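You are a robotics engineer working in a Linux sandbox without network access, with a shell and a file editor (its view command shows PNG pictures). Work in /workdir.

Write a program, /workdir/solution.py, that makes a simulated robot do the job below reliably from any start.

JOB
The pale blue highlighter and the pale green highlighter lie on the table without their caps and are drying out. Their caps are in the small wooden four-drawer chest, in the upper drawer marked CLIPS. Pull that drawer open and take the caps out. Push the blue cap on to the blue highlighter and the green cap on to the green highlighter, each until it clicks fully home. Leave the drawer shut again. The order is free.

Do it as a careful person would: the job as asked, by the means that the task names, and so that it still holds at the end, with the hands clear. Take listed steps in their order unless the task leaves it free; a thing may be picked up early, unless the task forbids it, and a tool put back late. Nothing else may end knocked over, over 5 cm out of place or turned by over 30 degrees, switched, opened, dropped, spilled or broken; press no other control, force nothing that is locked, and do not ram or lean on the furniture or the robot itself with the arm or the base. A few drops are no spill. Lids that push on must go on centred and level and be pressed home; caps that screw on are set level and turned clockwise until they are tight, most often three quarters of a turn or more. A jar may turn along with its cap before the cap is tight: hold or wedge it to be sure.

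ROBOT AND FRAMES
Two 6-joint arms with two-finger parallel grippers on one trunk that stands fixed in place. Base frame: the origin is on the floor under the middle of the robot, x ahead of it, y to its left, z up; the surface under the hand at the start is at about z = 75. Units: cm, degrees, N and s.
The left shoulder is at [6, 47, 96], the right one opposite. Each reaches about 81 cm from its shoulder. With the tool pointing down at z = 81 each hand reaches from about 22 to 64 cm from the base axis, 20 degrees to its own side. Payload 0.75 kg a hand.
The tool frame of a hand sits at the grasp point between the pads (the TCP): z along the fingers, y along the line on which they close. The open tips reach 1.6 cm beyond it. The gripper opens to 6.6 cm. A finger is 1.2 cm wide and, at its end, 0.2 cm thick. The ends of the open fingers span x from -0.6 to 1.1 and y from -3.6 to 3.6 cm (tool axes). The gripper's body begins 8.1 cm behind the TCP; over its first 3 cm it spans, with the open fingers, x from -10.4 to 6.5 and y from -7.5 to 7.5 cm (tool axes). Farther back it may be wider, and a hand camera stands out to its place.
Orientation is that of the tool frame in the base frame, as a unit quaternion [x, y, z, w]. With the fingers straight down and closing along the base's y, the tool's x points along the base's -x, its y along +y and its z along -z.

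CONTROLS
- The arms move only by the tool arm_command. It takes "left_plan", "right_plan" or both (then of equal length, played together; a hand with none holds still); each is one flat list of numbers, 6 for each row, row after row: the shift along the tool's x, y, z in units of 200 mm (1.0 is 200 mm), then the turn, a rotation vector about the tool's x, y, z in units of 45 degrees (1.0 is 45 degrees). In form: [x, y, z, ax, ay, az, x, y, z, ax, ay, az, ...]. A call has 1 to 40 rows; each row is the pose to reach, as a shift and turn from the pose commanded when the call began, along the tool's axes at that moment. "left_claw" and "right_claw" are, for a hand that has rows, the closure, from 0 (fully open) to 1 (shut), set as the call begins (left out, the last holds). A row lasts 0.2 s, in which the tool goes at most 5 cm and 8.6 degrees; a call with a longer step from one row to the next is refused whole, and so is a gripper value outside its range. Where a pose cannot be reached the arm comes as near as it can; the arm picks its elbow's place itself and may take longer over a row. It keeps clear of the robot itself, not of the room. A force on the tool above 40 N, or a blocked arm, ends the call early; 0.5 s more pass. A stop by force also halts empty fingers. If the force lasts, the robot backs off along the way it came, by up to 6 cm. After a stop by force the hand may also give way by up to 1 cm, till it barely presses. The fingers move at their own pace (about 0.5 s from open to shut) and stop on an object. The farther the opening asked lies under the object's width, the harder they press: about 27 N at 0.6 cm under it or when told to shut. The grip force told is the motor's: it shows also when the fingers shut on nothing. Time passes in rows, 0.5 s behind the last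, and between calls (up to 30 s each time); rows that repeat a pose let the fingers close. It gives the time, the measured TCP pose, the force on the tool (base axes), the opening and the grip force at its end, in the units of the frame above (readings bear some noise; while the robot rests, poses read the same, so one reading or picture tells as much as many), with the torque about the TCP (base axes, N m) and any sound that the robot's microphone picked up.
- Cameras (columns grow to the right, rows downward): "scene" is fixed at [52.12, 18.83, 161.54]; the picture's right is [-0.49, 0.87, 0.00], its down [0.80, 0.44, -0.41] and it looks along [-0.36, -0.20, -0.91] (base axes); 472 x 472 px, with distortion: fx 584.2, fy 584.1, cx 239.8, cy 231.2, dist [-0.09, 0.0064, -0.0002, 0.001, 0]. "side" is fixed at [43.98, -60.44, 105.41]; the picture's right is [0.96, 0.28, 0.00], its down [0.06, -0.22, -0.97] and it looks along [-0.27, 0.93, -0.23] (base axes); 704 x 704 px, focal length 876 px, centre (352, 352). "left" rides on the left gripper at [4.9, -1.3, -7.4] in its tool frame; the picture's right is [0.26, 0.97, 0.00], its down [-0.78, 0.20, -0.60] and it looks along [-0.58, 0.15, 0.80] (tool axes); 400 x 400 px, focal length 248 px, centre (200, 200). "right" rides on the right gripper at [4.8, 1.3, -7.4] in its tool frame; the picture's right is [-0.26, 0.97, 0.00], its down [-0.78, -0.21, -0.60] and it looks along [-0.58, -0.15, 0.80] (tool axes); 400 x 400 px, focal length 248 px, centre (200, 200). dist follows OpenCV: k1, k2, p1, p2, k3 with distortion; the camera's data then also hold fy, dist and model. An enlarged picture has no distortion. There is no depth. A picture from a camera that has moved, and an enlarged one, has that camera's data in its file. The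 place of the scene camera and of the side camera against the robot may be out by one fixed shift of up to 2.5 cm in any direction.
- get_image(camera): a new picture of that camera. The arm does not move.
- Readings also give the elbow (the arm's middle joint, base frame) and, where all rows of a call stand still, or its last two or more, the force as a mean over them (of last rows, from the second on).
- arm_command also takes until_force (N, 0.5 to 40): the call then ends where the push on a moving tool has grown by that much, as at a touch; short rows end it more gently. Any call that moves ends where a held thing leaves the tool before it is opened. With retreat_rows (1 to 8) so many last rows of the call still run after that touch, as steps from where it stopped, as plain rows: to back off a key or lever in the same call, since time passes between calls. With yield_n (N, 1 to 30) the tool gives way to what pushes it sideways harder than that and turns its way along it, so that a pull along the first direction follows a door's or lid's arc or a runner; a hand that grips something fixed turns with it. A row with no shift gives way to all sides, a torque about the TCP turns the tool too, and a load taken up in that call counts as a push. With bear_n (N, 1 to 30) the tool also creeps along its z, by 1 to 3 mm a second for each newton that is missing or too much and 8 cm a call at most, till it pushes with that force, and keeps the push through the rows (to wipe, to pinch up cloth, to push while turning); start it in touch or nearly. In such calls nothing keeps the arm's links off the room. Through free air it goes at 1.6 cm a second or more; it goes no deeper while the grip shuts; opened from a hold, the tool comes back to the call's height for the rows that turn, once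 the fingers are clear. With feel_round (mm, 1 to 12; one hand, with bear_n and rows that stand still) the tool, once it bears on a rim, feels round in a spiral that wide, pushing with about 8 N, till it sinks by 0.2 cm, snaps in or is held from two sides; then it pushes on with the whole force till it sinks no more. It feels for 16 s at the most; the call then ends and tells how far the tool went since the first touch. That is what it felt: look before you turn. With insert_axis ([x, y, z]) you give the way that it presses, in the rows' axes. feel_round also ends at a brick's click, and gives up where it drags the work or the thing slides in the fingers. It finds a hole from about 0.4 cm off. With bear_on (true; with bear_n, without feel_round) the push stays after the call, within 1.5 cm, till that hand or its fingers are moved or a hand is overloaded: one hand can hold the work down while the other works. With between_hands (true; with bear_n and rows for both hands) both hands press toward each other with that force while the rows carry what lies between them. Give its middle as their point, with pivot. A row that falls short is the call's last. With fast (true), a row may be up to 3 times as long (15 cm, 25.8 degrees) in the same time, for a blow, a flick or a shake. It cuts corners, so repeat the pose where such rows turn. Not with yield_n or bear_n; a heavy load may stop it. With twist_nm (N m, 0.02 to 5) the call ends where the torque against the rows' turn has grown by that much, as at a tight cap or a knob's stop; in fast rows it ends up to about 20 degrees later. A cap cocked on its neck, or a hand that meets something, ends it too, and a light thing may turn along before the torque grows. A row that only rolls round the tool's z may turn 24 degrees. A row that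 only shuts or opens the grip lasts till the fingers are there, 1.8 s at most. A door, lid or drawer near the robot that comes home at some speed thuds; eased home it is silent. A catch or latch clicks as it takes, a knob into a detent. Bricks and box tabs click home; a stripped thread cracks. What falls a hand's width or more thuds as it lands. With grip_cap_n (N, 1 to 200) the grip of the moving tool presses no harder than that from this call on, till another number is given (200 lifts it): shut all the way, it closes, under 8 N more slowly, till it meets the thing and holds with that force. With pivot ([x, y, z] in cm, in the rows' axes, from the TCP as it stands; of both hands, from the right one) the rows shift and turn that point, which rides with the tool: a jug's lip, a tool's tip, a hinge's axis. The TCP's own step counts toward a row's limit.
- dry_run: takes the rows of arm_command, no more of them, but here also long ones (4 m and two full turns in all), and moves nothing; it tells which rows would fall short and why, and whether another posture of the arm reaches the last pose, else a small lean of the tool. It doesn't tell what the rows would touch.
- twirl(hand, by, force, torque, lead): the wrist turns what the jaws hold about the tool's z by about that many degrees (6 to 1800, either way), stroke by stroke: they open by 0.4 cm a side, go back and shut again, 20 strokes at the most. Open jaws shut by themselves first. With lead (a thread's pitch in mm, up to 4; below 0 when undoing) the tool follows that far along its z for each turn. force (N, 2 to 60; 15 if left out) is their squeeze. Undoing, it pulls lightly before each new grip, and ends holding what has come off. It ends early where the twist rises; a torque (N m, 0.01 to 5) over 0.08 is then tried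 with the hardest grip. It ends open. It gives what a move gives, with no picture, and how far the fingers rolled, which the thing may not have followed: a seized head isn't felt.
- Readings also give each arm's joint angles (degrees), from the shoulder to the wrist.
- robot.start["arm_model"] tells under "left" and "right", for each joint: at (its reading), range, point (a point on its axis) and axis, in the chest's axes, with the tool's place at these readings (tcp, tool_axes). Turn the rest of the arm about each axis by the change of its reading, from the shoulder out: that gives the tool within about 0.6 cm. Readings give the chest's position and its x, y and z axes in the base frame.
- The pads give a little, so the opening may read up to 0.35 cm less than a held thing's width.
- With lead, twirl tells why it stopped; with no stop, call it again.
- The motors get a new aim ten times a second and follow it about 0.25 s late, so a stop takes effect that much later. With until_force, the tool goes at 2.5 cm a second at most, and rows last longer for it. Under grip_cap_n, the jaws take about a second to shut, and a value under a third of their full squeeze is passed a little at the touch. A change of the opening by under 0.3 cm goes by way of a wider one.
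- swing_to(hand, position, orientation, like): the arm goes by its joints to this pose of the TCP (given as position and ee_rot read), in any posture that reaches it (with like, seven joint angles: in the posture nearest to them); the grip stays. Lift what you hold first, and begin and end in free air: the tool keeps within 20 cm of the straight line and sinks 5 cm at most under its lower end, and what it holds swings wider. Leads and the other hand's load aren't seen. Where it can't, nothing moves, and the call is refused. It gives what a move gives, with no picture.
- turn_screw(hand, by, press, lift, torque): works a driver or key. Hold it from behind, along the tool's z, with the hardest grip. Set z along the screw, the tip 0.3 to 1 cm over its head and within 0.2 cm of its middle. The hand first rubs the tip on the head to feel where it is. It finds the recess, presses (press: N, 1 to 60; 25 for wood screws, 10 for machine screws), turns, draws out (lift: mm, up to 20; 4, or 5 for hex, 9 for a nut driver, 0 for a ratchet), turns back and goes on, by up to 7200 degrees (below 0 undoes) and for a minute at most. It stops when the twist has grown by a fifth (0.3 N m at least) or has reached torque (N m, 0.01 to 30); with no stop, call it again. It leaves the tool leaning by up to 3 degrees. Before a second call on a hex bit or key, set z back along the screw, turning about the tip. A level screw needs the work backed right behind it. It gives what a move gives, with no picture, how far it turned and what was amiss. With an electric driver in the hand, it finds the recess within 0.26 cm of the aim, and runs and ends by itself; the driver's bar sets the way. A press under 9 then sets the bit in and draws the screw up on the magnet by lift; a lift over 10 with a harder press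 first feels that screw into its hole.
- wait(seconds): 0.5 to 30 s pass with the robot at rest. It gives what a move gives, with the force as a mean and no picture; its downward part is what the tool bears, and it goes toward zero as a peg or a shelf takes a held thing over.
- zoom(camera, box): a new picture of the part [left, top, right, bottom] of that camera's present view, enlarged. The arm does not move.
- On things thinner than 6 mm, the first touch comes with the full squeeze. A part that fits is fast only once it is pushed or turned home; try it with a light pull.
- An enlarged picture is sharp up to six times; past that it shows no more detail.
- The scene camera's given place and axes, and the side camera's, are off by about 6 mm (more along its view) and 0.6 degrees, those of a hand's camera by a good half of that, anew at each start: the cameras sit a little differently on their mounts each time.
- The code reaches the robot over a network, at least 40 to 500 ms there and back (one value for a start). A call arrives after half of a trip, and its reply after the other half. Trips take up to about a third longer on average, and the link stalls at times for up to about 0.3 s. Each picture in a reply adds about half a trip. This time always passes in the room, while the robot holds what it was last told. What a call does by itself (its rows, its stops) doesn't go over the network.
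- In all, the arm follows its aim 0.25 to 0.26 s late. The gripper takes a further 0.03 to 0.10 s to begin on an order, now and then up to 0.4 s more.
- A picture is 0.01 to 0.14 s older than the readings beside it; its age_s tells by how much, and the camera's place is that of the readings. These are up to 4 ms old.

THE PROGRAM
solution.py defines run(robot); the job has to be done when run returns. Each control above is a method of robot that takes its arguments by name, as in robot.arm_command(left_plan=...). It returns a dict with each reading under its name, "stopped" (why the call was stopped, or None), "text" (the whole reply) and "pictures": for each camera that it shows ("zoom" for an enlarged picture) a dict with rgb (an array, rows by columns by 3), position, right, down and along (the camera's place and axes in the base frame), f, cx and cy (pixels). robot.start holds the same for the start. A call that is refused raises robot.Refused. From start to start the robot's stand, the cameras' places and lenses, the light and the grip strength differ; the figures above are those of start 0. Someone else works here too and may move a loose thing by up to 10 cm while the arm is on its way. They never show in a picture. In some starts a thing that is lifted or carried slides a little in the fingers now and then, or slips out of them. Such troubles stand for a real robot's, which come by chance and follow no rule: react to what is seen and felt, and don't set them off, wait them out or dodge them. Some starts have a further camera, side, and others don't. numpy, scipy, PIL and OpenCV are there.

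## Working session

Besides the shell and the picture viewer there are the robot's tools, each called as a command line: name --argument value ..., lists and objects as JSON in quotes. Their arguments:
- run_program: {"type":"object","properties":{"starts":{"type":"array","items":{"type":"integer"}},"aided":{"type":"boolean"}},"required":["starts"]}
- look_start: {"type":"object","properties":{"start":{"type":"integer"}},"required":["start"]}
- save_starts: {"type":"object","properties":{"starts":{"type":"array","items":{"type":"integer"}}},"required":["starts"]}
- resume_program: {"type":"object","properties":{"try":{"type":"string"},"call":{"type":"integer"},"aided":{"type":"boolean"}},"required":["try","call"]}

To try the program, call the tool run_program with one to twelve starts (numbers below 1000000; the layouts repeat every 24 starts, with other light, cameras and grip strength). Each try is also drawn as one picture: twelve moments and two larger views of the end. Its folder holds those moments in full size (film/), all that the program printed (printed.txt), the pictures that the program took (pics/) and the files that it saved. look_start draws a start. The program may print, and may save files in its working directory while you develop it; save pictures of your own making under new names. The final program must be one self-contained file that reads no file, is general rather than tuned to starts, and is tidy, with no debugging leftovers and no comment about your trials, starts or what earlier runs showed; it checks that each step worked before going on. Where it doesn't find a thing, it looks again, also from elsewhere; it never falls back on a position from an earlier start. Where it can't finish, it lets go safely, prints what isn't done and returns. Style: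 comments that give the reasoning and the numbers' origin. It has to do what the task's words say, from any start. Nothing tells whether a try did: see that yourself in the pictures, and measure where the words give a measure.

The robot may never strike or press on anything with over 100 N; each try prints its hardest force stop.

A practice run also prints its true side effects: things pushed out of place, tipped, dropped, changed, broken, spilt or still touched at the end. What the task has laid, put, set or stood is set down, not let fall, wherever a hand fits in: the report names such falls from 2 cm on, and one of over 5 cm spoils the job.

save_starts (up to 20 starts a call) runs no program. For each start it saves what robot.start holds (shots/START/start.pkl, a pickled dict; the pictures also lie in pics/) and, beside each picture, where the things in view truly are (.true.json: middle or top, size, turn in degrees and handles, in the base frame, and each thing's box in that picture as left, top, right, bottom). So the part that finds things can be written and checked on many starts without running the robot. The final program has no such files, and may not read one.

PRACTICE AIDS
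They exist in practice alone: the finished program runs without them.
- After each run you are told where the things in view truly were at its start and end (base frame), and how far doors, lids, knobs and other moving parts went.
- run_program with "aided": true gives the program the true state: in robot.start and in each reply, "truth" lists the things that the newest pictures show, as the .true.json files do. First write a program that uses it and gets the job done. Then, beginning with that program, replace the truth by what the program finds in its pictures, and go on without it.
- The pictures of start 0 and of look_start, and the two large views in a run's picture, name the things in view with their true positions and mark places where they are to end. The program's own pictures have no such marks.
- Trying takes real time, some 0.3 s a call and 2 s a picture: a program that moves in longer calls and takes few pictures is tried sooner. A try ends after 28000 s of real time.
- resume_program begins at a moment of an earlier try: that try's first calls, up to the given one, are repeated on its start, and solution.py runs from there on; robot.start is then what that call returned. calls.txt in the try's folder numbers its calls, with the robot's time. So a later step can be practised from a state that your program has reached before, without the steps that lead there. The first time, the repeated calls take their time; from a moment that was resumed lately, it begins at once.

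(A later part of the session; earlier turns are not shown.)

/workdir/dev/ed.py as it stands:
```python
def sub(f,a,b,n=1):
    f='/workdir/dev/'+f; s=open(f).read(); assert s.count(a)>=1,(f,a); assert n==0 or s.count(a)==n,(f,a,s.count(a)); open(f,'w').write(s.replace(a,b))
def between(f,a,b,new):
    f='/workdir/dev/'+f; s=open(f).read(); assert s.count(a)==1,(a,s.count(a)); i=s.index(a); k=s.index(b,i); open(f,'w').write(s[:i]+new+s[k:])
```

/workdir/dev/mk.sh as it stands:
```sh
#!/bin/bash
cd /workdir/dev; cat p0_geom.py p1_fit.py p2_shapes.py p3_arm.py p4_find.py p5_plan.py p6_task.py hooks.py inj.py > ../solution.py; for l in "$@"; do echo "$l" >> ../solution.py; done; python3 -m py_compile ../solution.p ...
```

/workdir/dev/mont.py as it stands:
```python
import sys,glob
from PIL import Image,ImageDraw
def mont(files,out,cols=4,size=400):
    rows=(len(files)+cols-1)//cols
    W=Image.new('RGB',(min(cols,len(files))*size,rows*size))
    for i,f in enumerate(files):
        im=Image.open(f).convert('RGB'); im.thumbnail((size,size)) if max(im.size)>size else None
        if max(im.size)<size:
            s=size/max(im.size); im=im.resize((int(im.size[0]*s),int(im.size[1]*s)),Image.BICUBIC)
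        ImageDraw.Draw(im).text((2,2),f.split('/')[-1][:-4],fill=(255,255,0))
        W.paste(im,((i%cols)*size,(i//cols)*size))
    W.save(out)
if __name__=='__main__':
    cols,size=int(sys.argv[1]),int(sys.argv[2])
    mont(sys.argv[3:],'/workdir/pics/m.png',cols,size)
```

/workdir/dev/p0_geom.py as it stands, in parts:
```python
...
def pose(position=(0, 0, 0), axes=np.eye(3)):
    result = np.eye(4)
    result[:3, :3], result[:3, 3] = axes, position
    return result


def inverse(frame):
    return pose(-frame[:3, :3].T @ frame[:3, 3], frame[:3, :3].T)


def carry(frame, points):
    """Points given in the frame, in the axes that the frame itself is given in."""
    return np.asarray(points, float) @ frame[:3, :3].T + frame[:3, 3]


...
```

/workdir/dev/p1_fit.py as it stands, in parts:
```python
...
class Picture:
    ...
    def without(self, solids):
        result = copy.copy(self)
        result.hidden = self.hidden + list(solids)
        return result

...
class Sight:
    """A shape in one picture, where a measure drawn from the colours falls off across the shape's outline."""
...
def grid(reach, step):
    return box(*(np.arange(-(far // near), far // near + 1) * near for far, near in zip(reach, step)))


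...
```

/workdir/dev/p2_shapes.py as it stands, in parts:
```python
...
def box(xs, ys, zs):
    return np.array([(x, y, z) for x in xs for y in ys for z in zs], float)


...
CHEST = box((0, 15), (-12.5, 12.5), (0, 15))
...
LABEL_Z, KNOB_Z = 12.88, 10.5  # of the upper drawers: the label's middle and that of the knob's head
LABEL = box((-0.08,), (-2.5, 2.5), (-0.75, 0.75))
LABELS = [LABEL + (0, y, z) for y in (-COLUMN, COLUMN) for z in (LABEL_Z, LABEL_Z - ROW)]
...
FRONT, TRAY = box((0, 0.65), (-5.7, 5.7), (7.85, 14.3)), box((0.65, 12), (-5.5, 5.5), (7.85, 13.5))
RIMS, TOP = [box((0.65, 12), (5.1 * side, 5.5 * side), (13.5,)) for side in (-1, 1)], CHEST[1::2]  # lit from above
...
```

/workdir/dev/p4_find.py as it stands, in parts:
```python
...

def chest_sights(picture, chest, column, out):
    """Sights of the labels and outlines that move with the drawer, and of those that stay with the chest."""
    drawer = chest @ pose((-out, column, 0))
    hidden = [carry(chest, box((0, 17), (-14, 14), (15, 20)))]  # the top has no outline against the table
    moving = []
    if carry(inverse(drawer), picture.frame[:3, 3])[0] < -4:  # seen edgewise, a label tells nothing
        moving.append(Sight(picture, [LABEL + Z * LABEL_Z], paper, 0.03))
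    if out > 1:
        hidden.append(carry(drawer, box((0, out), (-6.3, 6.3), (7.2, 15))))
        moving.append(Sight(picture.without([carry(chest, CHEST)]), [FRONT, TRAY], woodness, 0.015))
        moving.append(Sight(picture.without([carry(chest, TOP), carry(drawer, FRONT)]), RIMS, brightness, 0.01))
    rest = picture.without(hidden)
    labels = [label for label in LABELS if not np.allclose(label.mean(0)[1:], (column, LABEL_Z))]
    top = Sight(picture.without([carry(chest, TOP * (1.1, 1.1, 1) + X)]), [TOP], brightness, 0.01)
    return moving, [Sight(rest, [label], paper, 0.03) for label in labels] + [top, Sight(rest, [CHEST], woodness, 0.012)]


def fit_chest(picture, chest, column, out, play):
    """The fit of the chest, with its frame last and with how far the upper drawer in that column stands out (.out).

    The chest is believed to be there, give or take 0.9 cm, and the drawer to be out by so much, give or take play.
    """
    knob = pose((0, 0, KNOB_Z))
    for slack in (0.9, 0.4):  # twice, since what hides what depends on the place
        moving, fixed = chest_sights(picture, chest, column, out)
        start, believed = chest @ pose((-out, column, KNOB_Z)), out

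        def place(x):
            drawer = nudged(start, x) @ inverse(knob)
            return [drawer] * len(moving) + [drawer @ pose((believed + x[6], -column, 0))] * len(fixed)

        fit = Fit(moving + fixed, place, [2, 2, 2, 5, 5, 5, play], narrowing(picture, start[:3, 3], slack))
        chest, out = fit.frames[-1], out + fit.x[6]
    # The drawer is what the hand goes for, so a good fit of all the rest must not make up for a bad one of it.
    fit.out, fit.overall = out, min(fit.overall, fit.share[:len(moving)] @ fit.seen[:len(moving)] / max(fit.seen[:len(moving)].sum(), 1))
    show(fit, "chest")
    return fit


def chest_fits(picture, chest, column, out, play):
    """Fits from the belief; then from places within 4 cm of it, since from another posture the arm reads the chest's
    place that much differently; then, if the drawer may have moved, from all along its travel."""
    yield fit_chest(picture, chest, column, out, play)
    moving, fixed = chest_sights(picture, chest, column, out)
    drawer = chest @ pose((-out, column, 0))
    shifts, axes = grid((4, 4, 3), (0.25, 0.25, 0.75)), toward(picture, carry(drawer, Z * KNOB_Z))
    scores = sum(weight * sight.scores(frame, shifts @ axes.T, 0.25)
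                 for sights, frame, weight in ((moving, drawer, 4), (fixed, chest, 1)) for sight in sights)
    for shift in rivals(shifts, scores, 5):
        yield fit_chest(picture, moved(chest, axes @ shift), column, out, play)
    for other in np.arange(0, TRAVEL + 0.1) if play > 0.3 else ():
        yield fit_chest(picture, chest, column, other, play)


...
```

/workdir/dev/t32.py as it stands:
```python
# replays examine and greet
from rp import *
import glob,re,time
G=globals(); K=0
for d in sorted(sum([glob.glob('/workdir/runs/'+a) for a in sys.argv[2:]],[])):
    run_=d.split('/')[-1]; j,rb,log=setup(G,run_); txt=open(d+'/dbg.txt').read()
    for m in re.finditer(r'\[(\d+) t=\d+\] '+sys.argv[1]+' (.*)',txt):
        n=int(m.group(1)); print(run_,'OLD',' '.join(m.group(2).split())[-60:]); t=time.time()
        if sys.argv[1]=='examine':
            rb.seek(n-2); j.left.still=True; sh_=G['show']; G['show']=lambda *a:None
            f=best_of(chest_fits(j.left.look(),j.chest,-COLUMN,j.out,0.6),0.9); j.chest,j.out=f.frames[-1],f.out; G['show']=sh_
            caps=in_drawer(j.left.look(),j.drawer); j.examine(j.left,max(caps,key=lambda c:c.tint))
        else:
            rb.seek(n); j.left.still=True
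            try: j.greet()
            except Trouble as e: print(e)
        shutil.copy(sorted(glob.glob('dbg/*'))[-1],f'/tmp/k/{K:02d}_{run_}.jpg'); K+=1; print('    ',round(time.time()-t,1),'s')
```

View /workdir/pics/m.png

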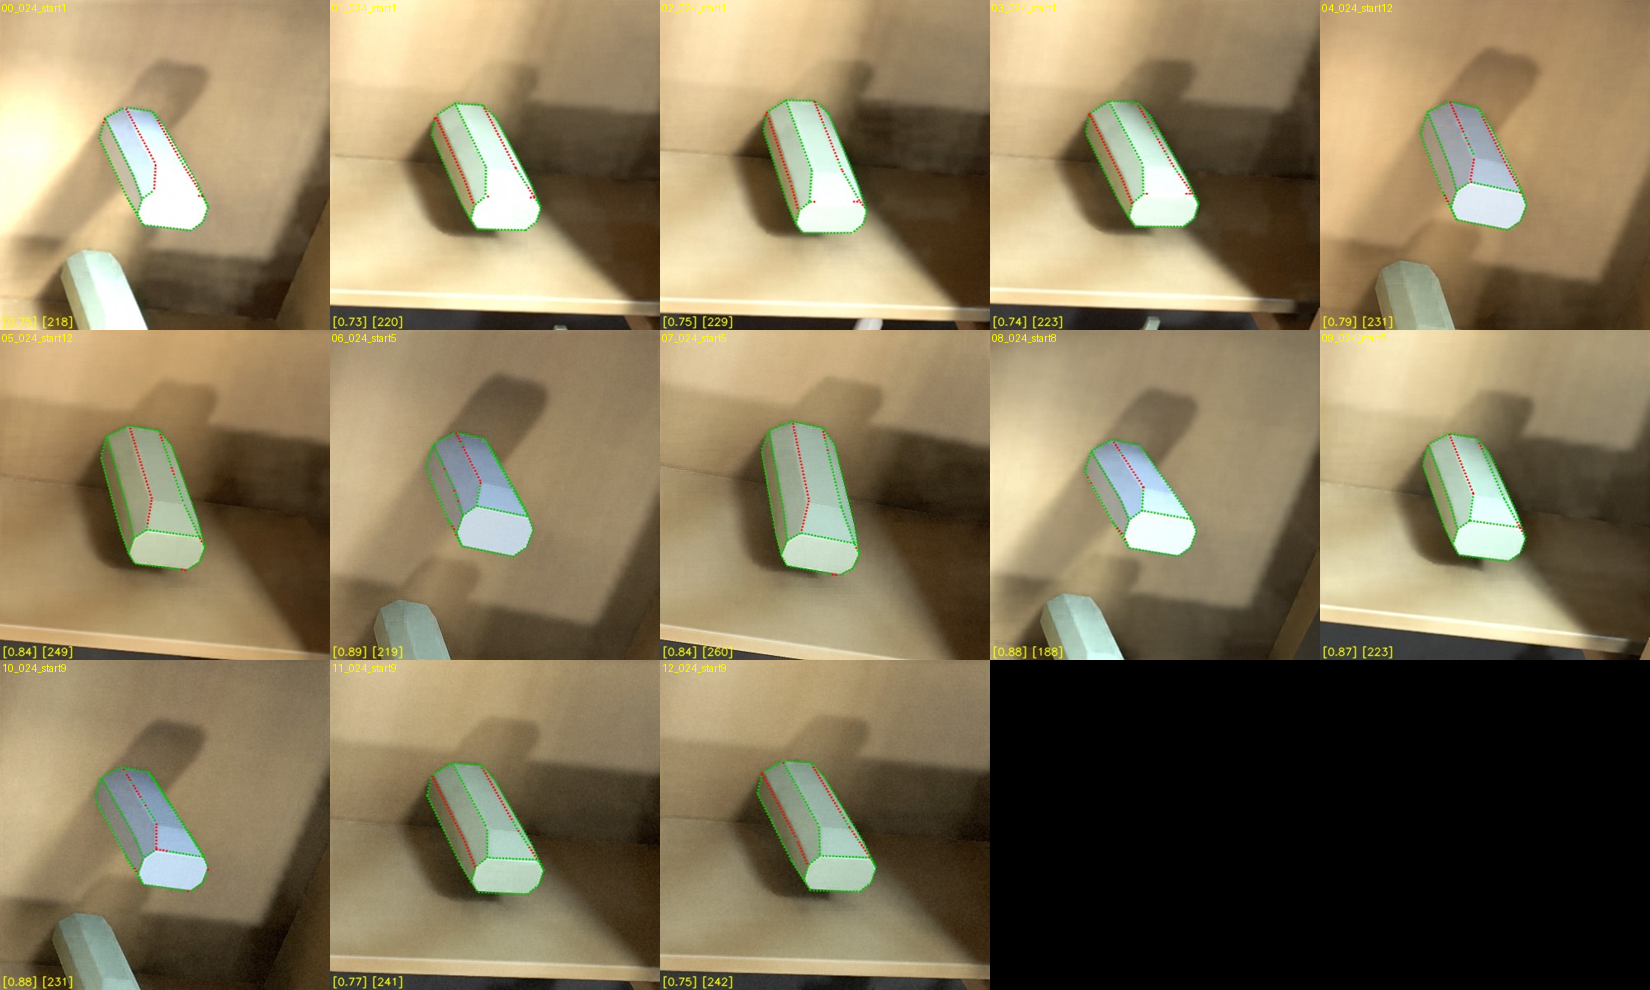

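```bash
cd /workdir/dev; rm -f /tmp/k/*; python3 t32.py greet '024*' 022_start7 022_start6 | cut -c1-170; python3 mont.py 5 330 /tmp/k/*; python3 t30.py 1.5 '024*'
```

```text
022_start6 OLD [ 0.37 -0.1 -0.11 -0.96 3.05 0.84] [0.78] [376]
86 greet [ 0.37 -0.1 -0.11 -0.96 3.05 0.84] [0.78] [376]
     3.5 s
022_start6 OLD [ 0.55 -0.12 0. 5.28 3.93 0.81] [0.67] [418]
184 greet [ 0.55 -0.12 0. 5.28 3.93 0.81] [0.67] [418]
     10.8 s
022_start7 OLD [ 0.36 -1.01 -0.38 1.17 0.92 -2.64] [0.66] [386]
87 greet [ 0.34 -0.7 0.27 -2.52 -0.68 -1.8 ] [0.86] [459]
     7.4 s
022_start7 OLD [ 0.24 -0.4 2.01 1.42 0.41 -2.69] [0.63] [462]
195 greet [ 0.19 -0.69 1.37 5.26 0.74 -2.9 ] [0.66] [439]
     12.1 s
024_start1 OLD [-0.65 -0.97 -3.25 3.51 5.03 1.79] [0.59] [380]
90 greet [-0.64 -0.65 -2.48 -5.37 6.99 3.14] [0.66] [472]
     14.2 s
024_start12 OLD [ 0.7 0.08 -0.38 2.74 -1.57 -0.22] [0.72] [348]
90 greet [ 0.7 0.08 -0.39 2.77 -1.56 -0.25] [0.74] [337]
     11.2 s
024_start12 OLD [-0.14 0.06 -0.85 0.93 0.63 1.48] [0.75] [408]
199 greet [-0.14 0.07 -0.84 1.87 0.88 1.41] [0.76] [394]
     4.7 s
024_start5 OLD [ 0.99 -0.43 -2.33 2.44 -0.72 -6.65] [0.79] [397]
90 greet [ 0.99 -0.43 -2.33 2.44 -0.72 -6.65] [0.79] [397]
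     4.5 s
024_start5 OLD [ 2.41 -0.86 -3.46 6.83 -0.26 -6.82] [0.52] [297]
199 greet [ 0.92 -0.05 -2.38 3.36 -0.37 -6.93] [0.79] [307]
     7.0 s
024_start5 OLD [ 0.65 -0.3 -2.37 2.24 -0.33 -7.09] [0.8] [373]
215 greet [ 0.65 -0.3 -2.37 2.24 -0.33 -7.09] [0.8] [373]
     4.3 s
024_start8 OLD [-0.71 -1.17 -0.9 -1.88 0.48 3.66] [0.62] [446]
90 greet [-0.7 -0.95 -0.49 -6.72 -0.33 4.92] [0.76] [414]
     8.5 s
024_start8 OLD [-0.43 -1.18 -0.68 -5.38 0.36 4.17] [0.75] [432]
221 greet [-0.43 -1.2 -0.71 -5.34 0.3 4.2 ] [0.75] [429]
     4.9 s
024_start9 OLD [ 0.7 0.28 0.7 -1.72 4.65 2.47] [0.78] [426]
91 greet [ 0.7 0.28 0.7 -1.72 4.65 2.47] [0.78] [426]
     3.4 s
024_start9 OLD [ 0.68 0.01 -0.05 2.08 3.51 1.95] [0.72] [372]
206 greet [ 0.7 0.25 0.47 -1.35 4.41 2.08] [0.77] [406]
     7.0 s
/024_start1 3.3 32: old 0.88 out 0.1 new 0.77 out -0.1 d 0.4 | 42: old 0.77 out 11.1 new 0.69 out 11.1 d 0.0 | 206: old 0.82 out 11.0 new 0.77 out 10.8 d 0.1 | 268: old 0.81 out 11.1 new 0.76 out 11.2 d 0.1 | 319: old 0.81 out 10.2 new 0.78 out 10.5 d 0.1 | 325: old 0.97 out 10.2 new 0.91 out 10.7 d 0.0 | 381: old 0.87 out 9.6 new 0.73 out 11.1 d 5.1 | 386: old 0.59 out 9.5 new 0.52 out 9.3 d 0.4
024_start12 2.2 258: old 1.0 out 10.8 new 0.94 out 11.6 d 0.3
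/024_start5 2.3 62: old 0.96 out 11.3 new 0.99 out 10.9 d 1.2 | 304: old 1.0 out 10.9 new 0.93 out 11.4 d 0.2
/024_start8 3.2 193: old 0.93 out 10.2 new 0.86 out 10.0 d 0.4 | 276: old 0.82 out 8.6 new 0.79 out 8.5 d 0.1 | 282: old 0.92 out 8.5 new 0.77 out 7.8 d 0.6
/024_start9 2.6 274: old 0.99 out 11.0 new 0.87 out 11.7 d 0.2
2 84
```

View /workdir/pics/m.png

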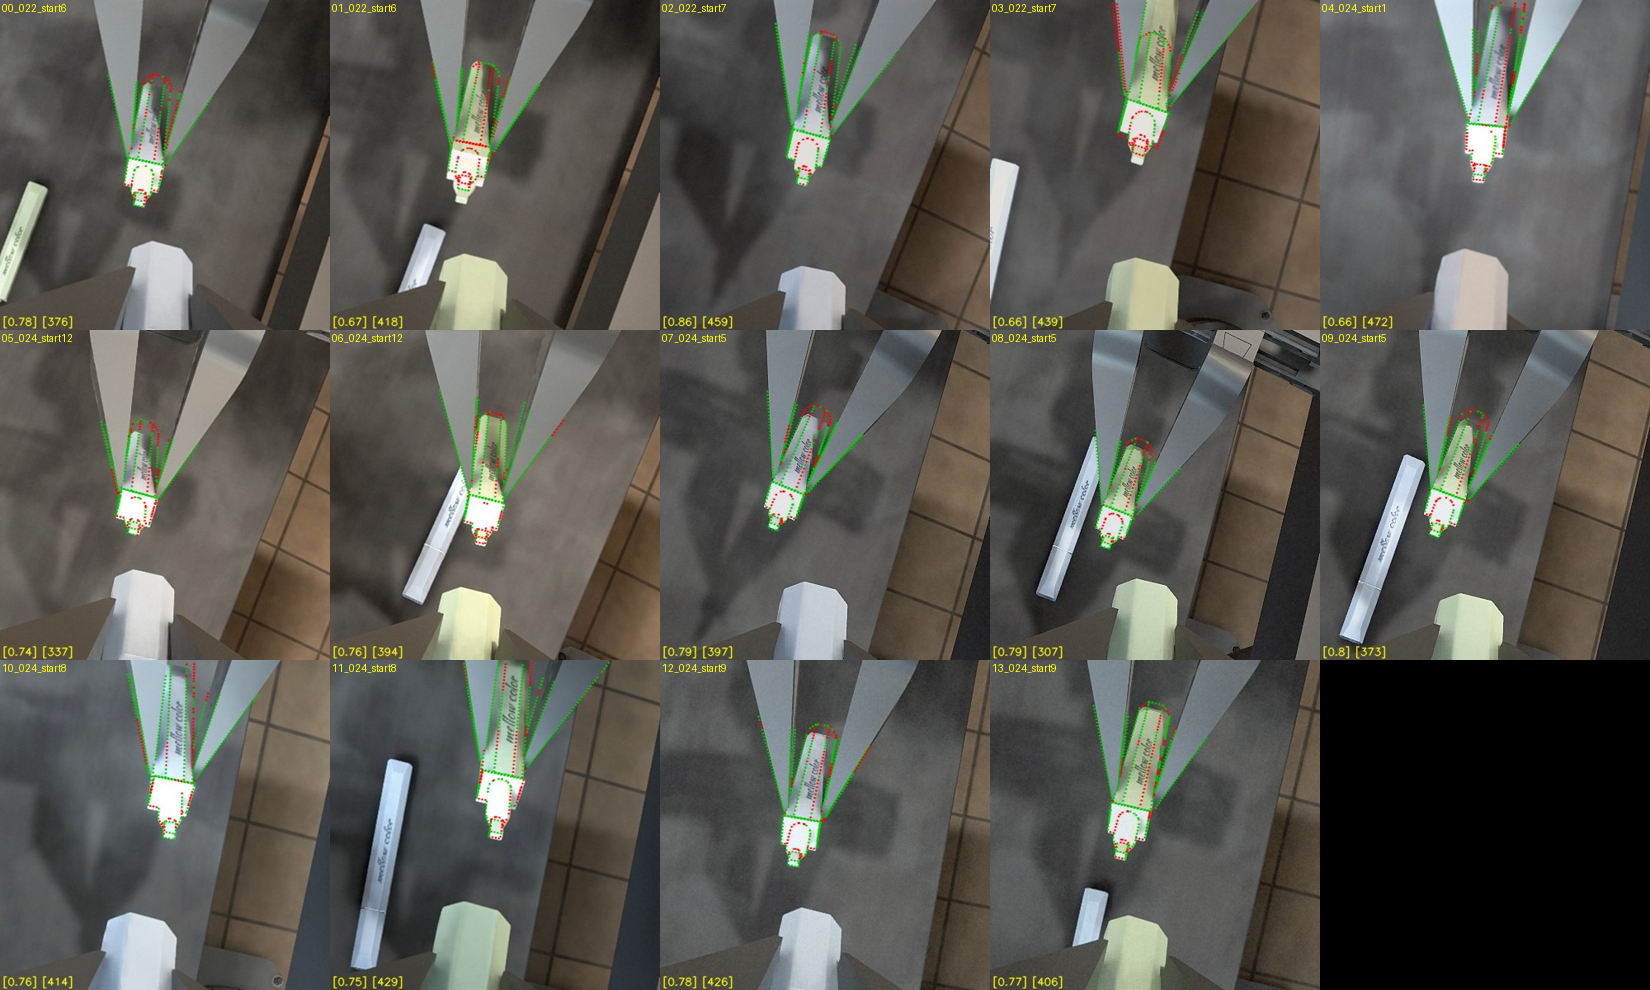

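```bash
cd /workdir/dev; python3 - <<'E'
from ed import *
between('p4_find.py','def chest_sights','def fit_chest','''def chest_sights(picture, chest, column, out):
    """Sights of the labels and outlines that move with the drawer, and of those that stay with the chest."""
    drawer = chest @ pose((-out, column, 0))
    hidden = [carry(chest, box((0, 17), (-14, 14), (15, 20)))]  # the top has no outline against the table
    if carry(inverse(drawer), picture.frame[:3, 3])[0] < -4:
        moving, fixed = [Sight(picture, [LABEL + Z * LABEL_Z], paper, 0.03)], []
    else:  # from above, the label is seen edgewise, but the drawer's rims and the front edge of the top show well
        moving = [Sight(picture.without([carry(chest, TOP), carry(drawer, FRONT)]), RIMS, brightness, 0.01)] * (out > 1)
        fixed = [Sight(picture.without([carry(chest, TOP * (1.1, 1.1, 1) + X)]), [TOP], brightness, 0.01)]
    if out > 1:
        hidden.append(carry(drawer, box((0, out), (-6.3, 6.3), (7.2, 15))))
        moving.append(Sight(picture.without([carry(chest, CHEST)]), [FRONT, TRAY], woodness, 0.015))
    rest = picture.without(hidden)
    labels = [label for label in LABELS if not np.allclose(label.mean(0)[1:], (column, LABEL_Z))]
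    return moving, fixed + [Sight(rest, [label], paper, 0.03) for label in labels] + [Sight(rest, [CHEST], woodness, 0.012)]


''')
sub('p4_find.py','RIMS, brightness, 0.01)] * (out > 1)','RIMS, brightness, 0.01)] if out > 1 else []')
E
python3 t30.py 1.5 '024*'; python3 t30.py 0 '024*'; ./mk.sh
```

```text
/024_start1 2.9 42: old 0.77 out 11.1 new 0.77 out 11.1 d 0.0 | 381: old 0.87 out 9.6 new 0.81 out 11.0 d 5.1 | 386: old 0.59 out 9.5 new 0.60 out 9.5 d 0.0
024_start12 1.3 261: old 1.0 out 10.8 new 1.00 out 10.4 d 0.0
/024_start5 1.6 62: old 0.96 out 11.3 new 0.99 out 10.9 d 1.2
/024_start8 2.5 193: old 0.93 out 10.2 new 0.86 out 10.0 d 0.4 | 285: old 0.94 out 8.5 new 0.94 out 8.1 d 0.0
/024_start9 1.5 277: old 1.0 out 11.0 new 1.00 out 10.6 d 0.0
1 84
/024_start1 2.4 42: old 0.77 out 11.1 new 0.77 out 11.1 d 0.0 | 381: old 0.87 out 9.6 new 0.81 out 11.0 d 5.1 | 386: old 0.59 out 9.5 new 0.90 out 11.0 d 1.0
024_start12 0.1 
/024_start5 1.6 62: old 0.96 out 11.3 new 0.98 out 10.9 d 1.2 | 298: old 0.88 out 10.9 new 0.45 out 9.9 d 2.2
/024_start8 2.4 193: old 0.93 out 10.2 new 0.86 out 10.0 d 0.4 | 285: old 0.94 out 8.5 new 0.94 out 8.1 d 0.0
/024_start9 1.4 277: old 1.0 out 11.0 new 1.00 out 10.5 d 0.0
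1 84
1724 ../solution.py
```

```bash
cd /workdir/dev; python3 - <<'E'
from ed import *
sub('p4_find.py','grid((4, 4, 3), (0.25, 0.25, 0.75))','grid((6, 6, 3), (0.3, 0.3, 0.75))')
sub('p4_find.py','shifts @ axes.T, 0.25)','shifts @ axes.T, 0.3)')
sub('p4_find.py','within 4 cm of it, since from another posture the arm reads the chest\'s\n    place that much differently','within 6 cm of it, since from another posture the arm reads the chest\'s\n    place differently')
E
python3 t30.py 0 '024_start5';  python3 t30.py 2.5 '024_start[159]'; ./mk.sh
```

```text
/024_start5 1.6 62: old 0.96 out 11.3 new 0.99 out 10.9 d 1.2 | 298: old 0.88 out 10.9 new 0.45 out 9.9 d 2.2
1 13
/024_start1 3.0 42: old 0.77 out 11.1 new 0.77 out 11.1 d 0.0 | 381: old 0.87 out 9.6 new 0.81 out 11.0 d 5.1 | 386: old 0.59 out 9.5 new 0.46 out 9.5 d 10.7
/024_start5 1.7 62: old 0.96 out 11.3 new 0.99 out 10.9 d 1.2 | 298: old 0.88 out 10.9 new 0.43 out 10.9 d 2.9 | 307: old 0.99 out 10.9 new 0.99 out 10.4 d 0.0
/024_start9 1.6 
2 58
1724 ../solution.py
```

run_program --starts '[1,13,14,15,16,17]' --aided true

```text
start 1: the program ran to its end; ended at 427 s after 325 calls; force stops 0; side effects: none; picture: runs/025_start1/film.png
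truly, at the start (base frame, cm): clips drawer middle [39.8, 10.6, 85.0], slid to 0.03 (shut 0.0, open 11.0); highlighter middle [28.0, -9.4, 75.6], turned -90.0 degrees; highlighter middle [38.0, -9.4, 75.6], turned -90.0 degrees; dial middle [41.0, 22.2, 94.8], turned to 0.0 degrees (shut 0.0, open 355.0); timer middle [41.0, 22.2, 91.7], turned -90.0 degrees; tapes drawer middle [39.8, 22.8, 85.0], slid to 0.04 (shut 0.0, open 11.0); trinket dish middle [41.0, 11.7, 91.2], turned -90.0 degrees; desk chest middle [41.0, 16.7, 82.5], turned -90.0 degrees; erasers drawer middle [39.8, 22.8, 77.8], slid to 0.0 (shut 0.0, open 11.0); badges drawer middle [39.8, 10.6, 77.8], slid to 0.0 (shut 0.0, open 11.0); tape dispenser middle [61.0, 16.5, 78.6], turned -4.0 degrees; zebra bookmark middle [53.3, -12.2, 76.5], turned -90.0 degrees; rubber stamp middle [50.0, 49.0, 78.9], turned -90.0 degrees; bird bookmark middle [55.2, -6.6, 76.5], turned -90.0 degrees; wrapped craft mat middle [53.1, -23.9, 75.1], turned -91.0 degrees; wrapped notebook middle [57.4, -10.1, 75.8], turned -90.0 degrees
truly, at the end (base frame, cm): clips drawer middle [40.3, 10.9, 85.0], slid to 0.0 (shut 0.0, open 11.0); highlighter middle [28.2, -9.2, 75.6], turned -179.0 degrees; highlighter middle [38.3, -8.9, 75.6], turned -179.0 degrees; trinket dish middle [41.4, 12.0, 91.2], turned -89.0 degrees; timer middle [41.2, 22.4, 91.7], turned -89.0 degrees; dial middle [41.2, 22.4, 94.8], turned to 0.0 degrees (shut 0.0, open 355.0); desk chest middle [41.4, 17.0, 82.5], turned -89.0 degrees; tapes drawer middle [40.0, 23.1, 85.0], slid to 0.08 (shut 0.0, open 11.0); badges drawer middle [40.2, 10.9, 77.8], slid to 0.14 (shut 0.0, open 11.0); erasers drawer middle [40.1, 23.1, 77.8], slid to 0.04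 (shut 0.0, open 11.0); highlighter cap middle [28.3, -3.9, 75.6], turned 174.0 degrees; highlighter cap middle [38.3, -3.5, 75.6], turned 177.0 degrees; zebra bookmark middle [53.3, -12.2, 76.5], turned -90.0 degrees; bird bookmark middle [55.2, -6.6, 76.5], turned -90.0 degrees; wrapped notebook middle [57.4, -10.1, 75.8], turned -90.0 degrees; wrapped craft mat middle [53.1, -23.9, 75.1], turned -91.0 degrees
truly, parts that move: clips drawer slides from 0 (shut) to 110 (open) mm: 0.3 at the start, -0 to 110 on the way, 0 at the end; dial turns from 0 (shut) to 355 (open) degrees: 0 at the start, 0 to 0 on the way, 0 at the end; tapes drawer slides from 0 (shut) to 110 (open) mm: 0.4 at the start, 0.3 to 0.8 on the way, 0.8 at the end; erasers drawer slides from 0 (shut) to 110 (open) mm: 0 at the start, 0 to 0.4 on the way, 0.4 at the end; badges drawer slides from 0 (shut) to 110 (open) mm: 0 at the start, 0 to 1.4 on the way, 1.4 at the end
Both caps are on and the drawer is shut.

start 13: the program ran to its end; ended at 503 s after 351 calls; force stops 0; side effects: highlighter blue was pushed out of place; picture: runs/025_start13/film.png
truly, at the start (base frame, cm): clips drawer middle [44.8, 5.6, 85.0], slid to 0.03 (shut 0.0, open 11.0); highlighter middle [33.0, -14.4, 75.6], turned -90.0 degrees; highlighter middle [43.0, -14.4, 75.6], turned -90.0 degrees; dial middle [46.0, 17.2, 94.8], turned to 0.0 degrees (shut 0.0, open 355.0); timer middle [46.0, 17.2, 91.7], turned -90.0 degrees; trinket dish middle [46.0, 6.7, 91.2], turned -90.0 degrees; tapes drawer middle [44.7, 17.8, 85.0], slid to 0.04 (shut 0.0, open 11.0); desk chest middle [46.0, 11.7, 82.5], turned -90.0 degrees; erasers drawer middle [44.8, 17.8, 77.8], slid to 0.0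 (shut 0.0, open 11.0); badges drawer middle [44.8, 5.6, 77.8], slid to 0.0 (shut 0.0, open 11.0); zebra bookmark middle [58.3, -17.2, 76.5], turned -90.0 degrees; bird bookmark middle [60.2, -11.6, 76.5], turned -90.0 degrees; wrapped craft mat middle [58.1, -28.9, 75.1], turned -91.0 degrees; tape dispenser middle [66.0, 11.5, 78.6], turned -4.0 degrees; wrapped notebook middle [62.4, -15.1, 75.8], turned -90.0 degrees; glitter pen middle [61.8, -24.2, 75.6], turned 180.0 degrees
truly, at the end (base frame, cm): clips drawer middle [44.9, 5.5, 85.0], slid to 0.0 (shut 0.0, open 11.0); highlighter middle [40.4, -8.1, 75.6], turned 29.0 degrees; highlighter middle [45.6, -17.2, 75.6], turned 9.0 degrees; trinket dish middle [46.0, 6.7, 91.2], turned -89.0 degrees; timer middle [45.9, 17.2, 91.7], turned -90.0 degrees; dial middle [45.9, 17.2, 94.8], turned to 0.0 degrees (shut 0.0, open 355.0); desk chest middle [46.0, 11.7, 82.5], turned -89.0 degrees; tapes drawer middle [44.7, 17.7, 85.0], slid to 0.04 (shut 0.0, open 11.0); badges drawer middle [44.9, 5.5, 77.8], slid to 0.01 (shut 0.0, open 11.0); highlighter cap middle [37.9, -3.4, 75.6], turned 29.0 degrees; highlighter cap middle [44.7, -11.9, 75.6], turned 10.0 degrees; erasers drawer middle [44.8, 17.7, 77.8], slid to 0.02 (shut 0.0, open 11.0); zebra bookmark middle [58.3, -17.2, 76.5], turned -90.0 degrees; bird bookmark middle [60.2, -11.6, 76.5], turned -90.0 degrees; wrapped craft mat middle [58.1, -28.9, 75.1], turned -91.0 degrees; wrapped notebook middle [62.5, -15.1, 75.8], turned -90.0 degrees
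truly, parts that move: clips drawer slides from 0 (shut) to 110 (open) mm: 0.3 at the start, -0 to 109.2 on the way, 0 at the end; dial turns from 0 (shut) to 355 (open) degrees: 0 at the start, 0 to 0 on the way, 0 at the end; tapes drawer slides from 0 (shut) to 110 (open) mm: 0.4 at the start, 0.4 to 0.4 on the way, 0.4 at the end; erasers drawer slides from 0 (shut) to 110 (open) mm: 0 at the start, 0 to 0.2 on the way, 0.2 at the end; badges drawer slides from 0 (shut) to 110 (open) mm: 0 at the start, 0 to 0.1 on the way, 0.1 at the end
Setback: it is no longer where it was seen.
Setback: there is no free way for the right arm.
Setback: there is no free way for the right arm.
Setback: there is no free way for the right arm.
Setback: there is no free way for the right arm.
Setback: there is no free way for the right arm.
Setback: there is no free way for the right arm.
Setback: there is no free way for the right arm.
Setback: there is no free way for the right arm.
Setback: there is no free way for the right arm.
Both caps are on and the drawer is shut.

start 14: the program ran to its end; ended at 366 s after 274 calls; force stops 0; side effects: none; picture: runs/025_start14/film.png
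truly, at the start (base frame, cm): clips drawer middle [44.8, 10.6, 85.0], slid to 0.03 (shut 0.0, open 11.0); highlighter middle [33.0, -9.4, 75.6], turned -90.0 degrees; highlighter middle [43.0, -9.4, 75.6], turned -90.0 degrees; dial middle [46.0, 22.2, 94.8], turned to 0.0 degrees (shut 0.0, open 355.0); timer middle [46.0, 22.2, 91.7], turned -90.0 degrees; trinket dish middle [46.0, 11.7, 91.2], turned -90.0 degrees; tapes drawer middle [44.8, 22.8, 85.0], slid to 0.04 (shut 0.0, open 11.0); desk chest middle [46.0, 16.7, 82.5], turned -90.0 degrees; erasers drawer middle [44.8, 22.8, 77.8], slid to 0.0 (shut 0.0, open 11.0); badges drawer middle [44.8, 10.6, 77.8], slid to 0.0 (shut 0.0, open 11.0); zebra bookmark middle [58.3, -12.2, 76.5], turned -90.0 degrees; bird bookmark middle [60.2, -6.6, 76.5], turned -90.0 degrees; wrapped craft mat middle [58.1, -23.9, 75.1], turned -91.0 degrees; wrapped notebook middle [62.4, -10.1, 75.8], turned -90.0 degrees; glitter pen middle [61.8, -19.2, 75.6], turned 180.0 degrees; pencil middle [64.2, -18.2, 75.4], turned -180.0 degrees
truly, at the end (base frame, cm): clips drawer middle [44.7, 10.7, 85.0], slid to 0.0 (shut 0.0, open 11.0); highlighter middle [33.3, -9.2, 75.6], turned -1.0 degrees; highlighter middle [44.9, -13.8, 75.6], turned -2.0 degrees; trinket dish middle [45.8, 11.8, 91.2], turned -90.0 degrees; timer middle [45.9, 22.3, 91.7], turned -90.0 degrees; dial middle [45.9, 22.3, 94.8], turned to 0.0 degrees (shut 0.0, open 355.0); desk chest middle [45.9, 16.8, 82.5], turned -90.0 degrees; tapes drawer middle [44.7, 22.9, 85.0], slid to 0.04 (shut 0.0, open 11.0); badges drawer middle [44.7, 10.7, 77.8], slid to 0.0 (shut 0.0, open 11.0); erasers drawer middle [44.7, 22.9, 77.8], slid to 0.0 (shut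 0.0, open 11.0); highlighter cap middle [45.0, -8.5, 75.6], turned -1.0 degrees; highlighter cap middle [33.3, -3.9, 75.6], turned 2.0 degrees; zebra bookmark middle [58.3, -12.2, 76.5], turned -90.0 degrees; bird bookmark middle [60.2, -6.6, 76.5], turned -90.0 degrees; wrapped craft mat middle [58.1, -23.9, 75.1], turned -91.0 degrees; wrapped notebook middle [62.4, -10.1, 75.8], turned -90.0 degrees
truly, parts that move: clips drawer slides from 0 (shut) to 110 (open) mm: 0.3 at the start, -0 to 108.4 on the way, 0 at the end; dial turns from 0 (shut) to 355 (open) degrees: 0 at the start, 0 to 0 on the way, 0 at the end; tapes drawer slides from 0 (shut) to 110 (open) mm: 0.4 at the start, 0.4 to 0.4 on the way, 0.4 at the end; erasers drawer slides from 0 (shut) to 110 (open) mm: 0 at the start, 0 to 0 on the way, 0 at the end; badges drawer slides from 0 (shut) to 110 (open) mm: 0 at the start, 0 to 0 on the way, 0 at the end
Setback: it is no longer where it was seen.
Both caps are on and the drawer is shut.

start 15: the program ran to its end; ended at 534 s after 317 calls; force stops 0; side effects: highlighter blue was pushed out of place; picture: runs/025_start15/film.png
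truly, at the start (base frame, cm): clips drawer middle [44.8, 15.6, 85.0], slid to 0.03 (shut 0.0, open 11.0); highlighter middle [33.0, -4.4, 75.6], turned -90.0 degrees; highlighter middle [43.0, -4.4, 75.6], turned -90.0 degrees; dial middle [46.0, 27.2, 94.8], turned to 0.0 degrees (shut 0.0, open 355.0); timer middle [46.0, 27.2, 91.7], turned -90.0 degrees; trinket dish middle [46.0, 16.7, 91.2], turned -90.0 degrees; tapes drawer middle [44.8, 27.8, 85.0], slid to 0.04 (shut 0.0, open 11.0); desk chest middle [46.0, 21.7, 82.5], turned -90.0 degrees; erasers drawer middle [44.8, 27.8, 77.8], slid to 0.0 (shut 0.0, open 11.0); badges drawer middle [44.8, 15.6, 77.8], slid to 0.0 (shut 0.0, open 11.0); zebra bookmark middle [58.3, -7.2, 76.5], turned -90.0 degrees; wrapped craft mat middle [58.1, -18.9, 75.1], turned -91.0 degrees; bird bookmark middle [60.2, -1.6, 76.5], turned -90.0 degrees; glitter pen middle [61.8, -14.2, 75.6], turned 180.0 degrees; wrapped notebook middle [62.4, -5.1, 75.8], turned -90.0 degrees; bear sticky note pack middle [57.6, -28.0, 75.2], turned -90.0 degrees
truly, at the end (base frame, cm): clips drawer middle [44.8, 15.7, 85.0], slid to 0.0 (shut 0.0, open 11.0); highlighter middle [32.6, -2.5, 75.6], turned 177.0 degrees; highlighter middle [43.2, -4.3, 75.6], turned -2.0 degrees; trinket dish middle [45.9, 16.8, 91.2], turned -90.0 degrees; timer middle [45.9, 27.2, 91.7], turned -90.0 degrees; dial middle [45.9, 27.2, 94.8], turned to 0.0 degrees (shut 0.0, open 355.0); desk chest middle [45.9, 21.8, 82.5], turned -90.0 degrees; tapes drawer middle [44.7, 27.9, 85.0], slid to 0.03 (shut 0.0, open 11.0); badges drawer middle [44.8, 15.7, 77.8], slid to 0.02 (shut 0.0, open 11.0); erasers drawer middle [44.8, 27.9, 77.8], slid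 to 0.0 (shut 0.0, open 11.0); highlighter cap middle [43.4, 1.1, 75.6], turned -2.0 degrees; highlighter cap middle [32.3, -7.8, 75.6], turned 177.0 degrees; zebra bookmark middle [58.3, -7.2, 76.5], turned -90.0 degrees; bird bookmark middle [60.2, -1.6, 76.5], turned -90.0 degrees; wrapped notebook middle [62.4, -5.1, 75.8], turned -90.0 degrees; wrapped craft mat middle [58.1, -18.9, 75.1], turned -91.0 degrees
truly, parts that move: clips drawer slides from 0 (shut) to 110 (open) mm: 0.3 at the start, -0 to 110 on the way, 0 at the end; dial turns from 0 (shut) to 355 (open) degrees: 0 at the start, 0 to 0 on the way, 0 at the end; tapes drawer slides from 0 (shut) to 110 (open) mm: 0.4 at the start, 0.3 to 0.4 on the way, 0.3 at the end; erasers drawer slides from 0 (shut) to 110 (open) mm: 0 at the start, 0 to 0 on the way, 0 at the end; badges drawer slides from 0 (shut) to 110 (open) mm: 0 at the start, 0 to 0.2 on the way, 0.2 at the end
Setback: the cameras have lost sight of pen or cap.
Both caps are on and the drawer is shut.

start 16: the program ran to its end; ended at 423 s after 324 calls; force stops 0; side effects: none; picture: runs/025_start16/film.png
truly, at the start (base frame, cm): clips drawer middle [39.8, 10.6, 85.0], slid to 0.03 (shut 0.0, open 11.0); highlighter middle [28.0, -9.4, 75.6], turned -90.0 degrees; highlighter middle [38.0, -9.4, 75.6], turned -90.0 degrees; dial middle [41.0, 22.2, 94.8], turned to 0.0 degrees (shut 0.0, open 355.0); trinket dish middle [41.0, 11.7, 91.2], turned -90.0 degrees; timer middle [41.0, 22.2, 91.7], turned -90.0 degrees; tapes drawer middle [39.8, 22.8, 85.0], slid to 0.04 (shut 0.0, open 11.0); desk chest middle [41.0, 16.7, 82.5], turned -90.0 degrees; badges drawer middle [39.8, 10.6, 77.8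], slid to 0.0 (shut 0.0, open 11.0); erasers drawer middle [39.8, 22.8, 77.8], slid to 0.0 (shut 0.0, open 11.0); zebra bookmark middle [53.3, -12.2, 76.5], turned -90.0 degrees; bird bookmark middle [55.2, -6.6, 76.5], turned -90.0 degrees; wrapped craft mat middle [53.1, -23.9, 75.1], turned -91.0 degrees; wrapped notebook middle [57.4, -10.1, 75.8], turned -90.0 degrees; glitter pen middle [56.8, -19.2, 75.6], turned 180.0 degrees; pencil middle [59.2, -18.2, 75.4], turned -180.0 degrees
truly, at the end (base frame, cm): clips drawer middle [39.6, 10.6, 85.0], slid to 0.0 (shut 0.0, open 11.0); highlighter middle [28.0, -9.1, 75.6], turned -3.0 degrees; highlighter middle [37.9, -9.0, 75.6], turned -1.0 degrees; trinket dish middle [40.8, 11.7, 91.2], turned -90.0 degrees; timer middle [40.9, 22.2, 91.7], turned -90.0 degrees; dial middle [40.9, 22.2, 94.8], turned to 0.0 degrees (shut 0.0, open 355.0); desk chest middle [40.8, 16.7, 82.5], turned -90.0 degrees; badges drawer middle [39.6, 10.6, 77.8], slid to 0.01 (shut 0.0, open 11.0); tapes drawer middle [39.7, 22.8, 85.0], slid to 0.04 (shut 0.0, open 11.0); highlighter cap middle [28.2, -3.8, 75.6], turned -2.0 degrees; erasers drawer middle [39.7, 22.8, 77.8], slid to 0.0 (shut 0.0, open 11.0); highlighter cap middle [38.0, -3.7, 75.6], turned -1.0 degrees; zebra bookmark middle [53.3, -12.2, 76.5], turned -90.0 degrees; bird bookmark middle [55.2, -6.6, 76.5], turned -90.0 degrees; wrapped notebook middle [57.4, -10.1, 75.8], turned -90.0 degrees; wrapped craft mat middle [53.1, -23.9, 75.1], turned -91.0 degrees
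truly, parts that move: clips drawer slides from 0 (shut) to 110 (open) mm: 0.3 at the start, -0 to 108.1 on the way, 0 at the end; dial turns from 0 (shut) to 355 (open) degrees: 0 at the start, 0 to 0 on the way, 0 at the end; tapes drawer slides from 0 (shut) to 110 (open) mm: 0.4 at the start, 0.4 to 0.4 on the way, 0.4 at the end; badges drawer slides from 0 (shut) to 110 (open) mm: 0 at the start, 0 to 0.1 on the way, 0.1 at the end; erasers drawer slides from 0 (shut) to 110 (open) mm: 0 at the start, 0 to 0 on the way, 0 at the end
Both caps are on and the drawer is shut.

start 17: the program ran to its end; ended at 391 s after 278 calls; force stops 0; side effects: none; picture: runs/025_start17/film.png
truly, at the start (base frame, cm): clips drawer middle [49.8, 10.6, 85.0], slid to 0.03 (shut 0.0, open 11.0); highlighter middle [38.0, -9.4, 75.6], turned -90.0 degrees; highlighter middle [48.0, -9.4, 75.6], turned -90.0 degrees; dial middle [51.0, 22.2, 94.8], turned to 0.0 degrees (shut 0.0, open 355.0); timer middle [51.0, 22.2, 91.7], turned -90.0 degrees; trinket dish middle [51.0, 11.7, 91.2], turned -90.0 degrees; tapes drawer middle [49.8, 22.8, 85.0], slid to 0.04 (shut 0.0, open 11.0); desk chest middle [51.0, 16.7, 82.5], turned -90.0 degrees; badges drawer middle [49.8, 10.6, 77.8], slid to 0.0 (shut 0.0, open 11.0); erasers drawer middle [49.8, 22.8, 77.8], slid to 0.0 (shut 0.0, open 11.0)
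truly, at the end (base frame, cm): clips drawer middle [49.9, 10.5, 85.0], slid to 0.0 (shut 0.0, open 11.0); highlighter middle [42.4, -13.0, 75.6], turned -4.0 degrees; highlighter middle [48.0, -9.0, 75.6], turned -4.0 degrees; trinket dish middle [51.0, 11.6, 91.2], turned -89.0 degrees; timer middle [50.9, 22.1, 91.7], turned -89.0 degrees; dial middle [50.8, 22.1, 94.8], turned to 0.0 degrees (shut 0.0, open 355.0); desk chest middle [51.0, 16.6, 82.5], turned -89.0 degrees; tapes drawer middle [49.6, 22.7, 85.0], slid to 0.05 (shut 0.0, open 11.0); badges drawer middle [49.9, 10.5, 77.8], slid to 0.02 (shut 0.0, open 11.0); erasers drawer middle [49.7, 22.7, 77.8], slid to 0.02 (shut 0.0, open 11.0); highlighter cap middle [42.7, -7.7, 75.6], turned -4.0 degrees; highlighter cap middle [48.1, -3.6, 75.6], turned 1.0 degrees; zebra bookmark middle [63.3, -12.2, 76.5], turned -90.0 degrees; bird bookmark middle [65.2, -6.6, 76.5], turned -90.0 degrees; wrapped notebook middle [67.4, -10.1, 75.8], turned -90.0 degrees; wrapped craft mat middle [63.1, -23.9, 75.1], turned -91.0 degrees
truly, parts that move: clips drawer slides from 0 (shut) to 110 (open) mm: 0.3 at the start, -0 to 110 on the way, 0 at the end; dial turns from 0 (shut) to 355 (open) degrees: 0 at the start, 0 to 0 on the way, 0 at the end; tapes drawer slides from 0 (shut) to 110 (open) mm: 0.4 at the start, 0.2 to 0.5 on the way, 0.5 at the end; badges drawer slides from 0 (shut) to 110 (open) mm: 0 at the start, 0 to 0.2 on the way, 0.2 at the end; erasers drawer slides from 0 (shut) to 110 (open) mm: 0 at the start, 0 to 0.2 on the way, 0.2 at the end
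Setback: it is no longer where it was seen.
Both caps are on and the drawer is shut.
```

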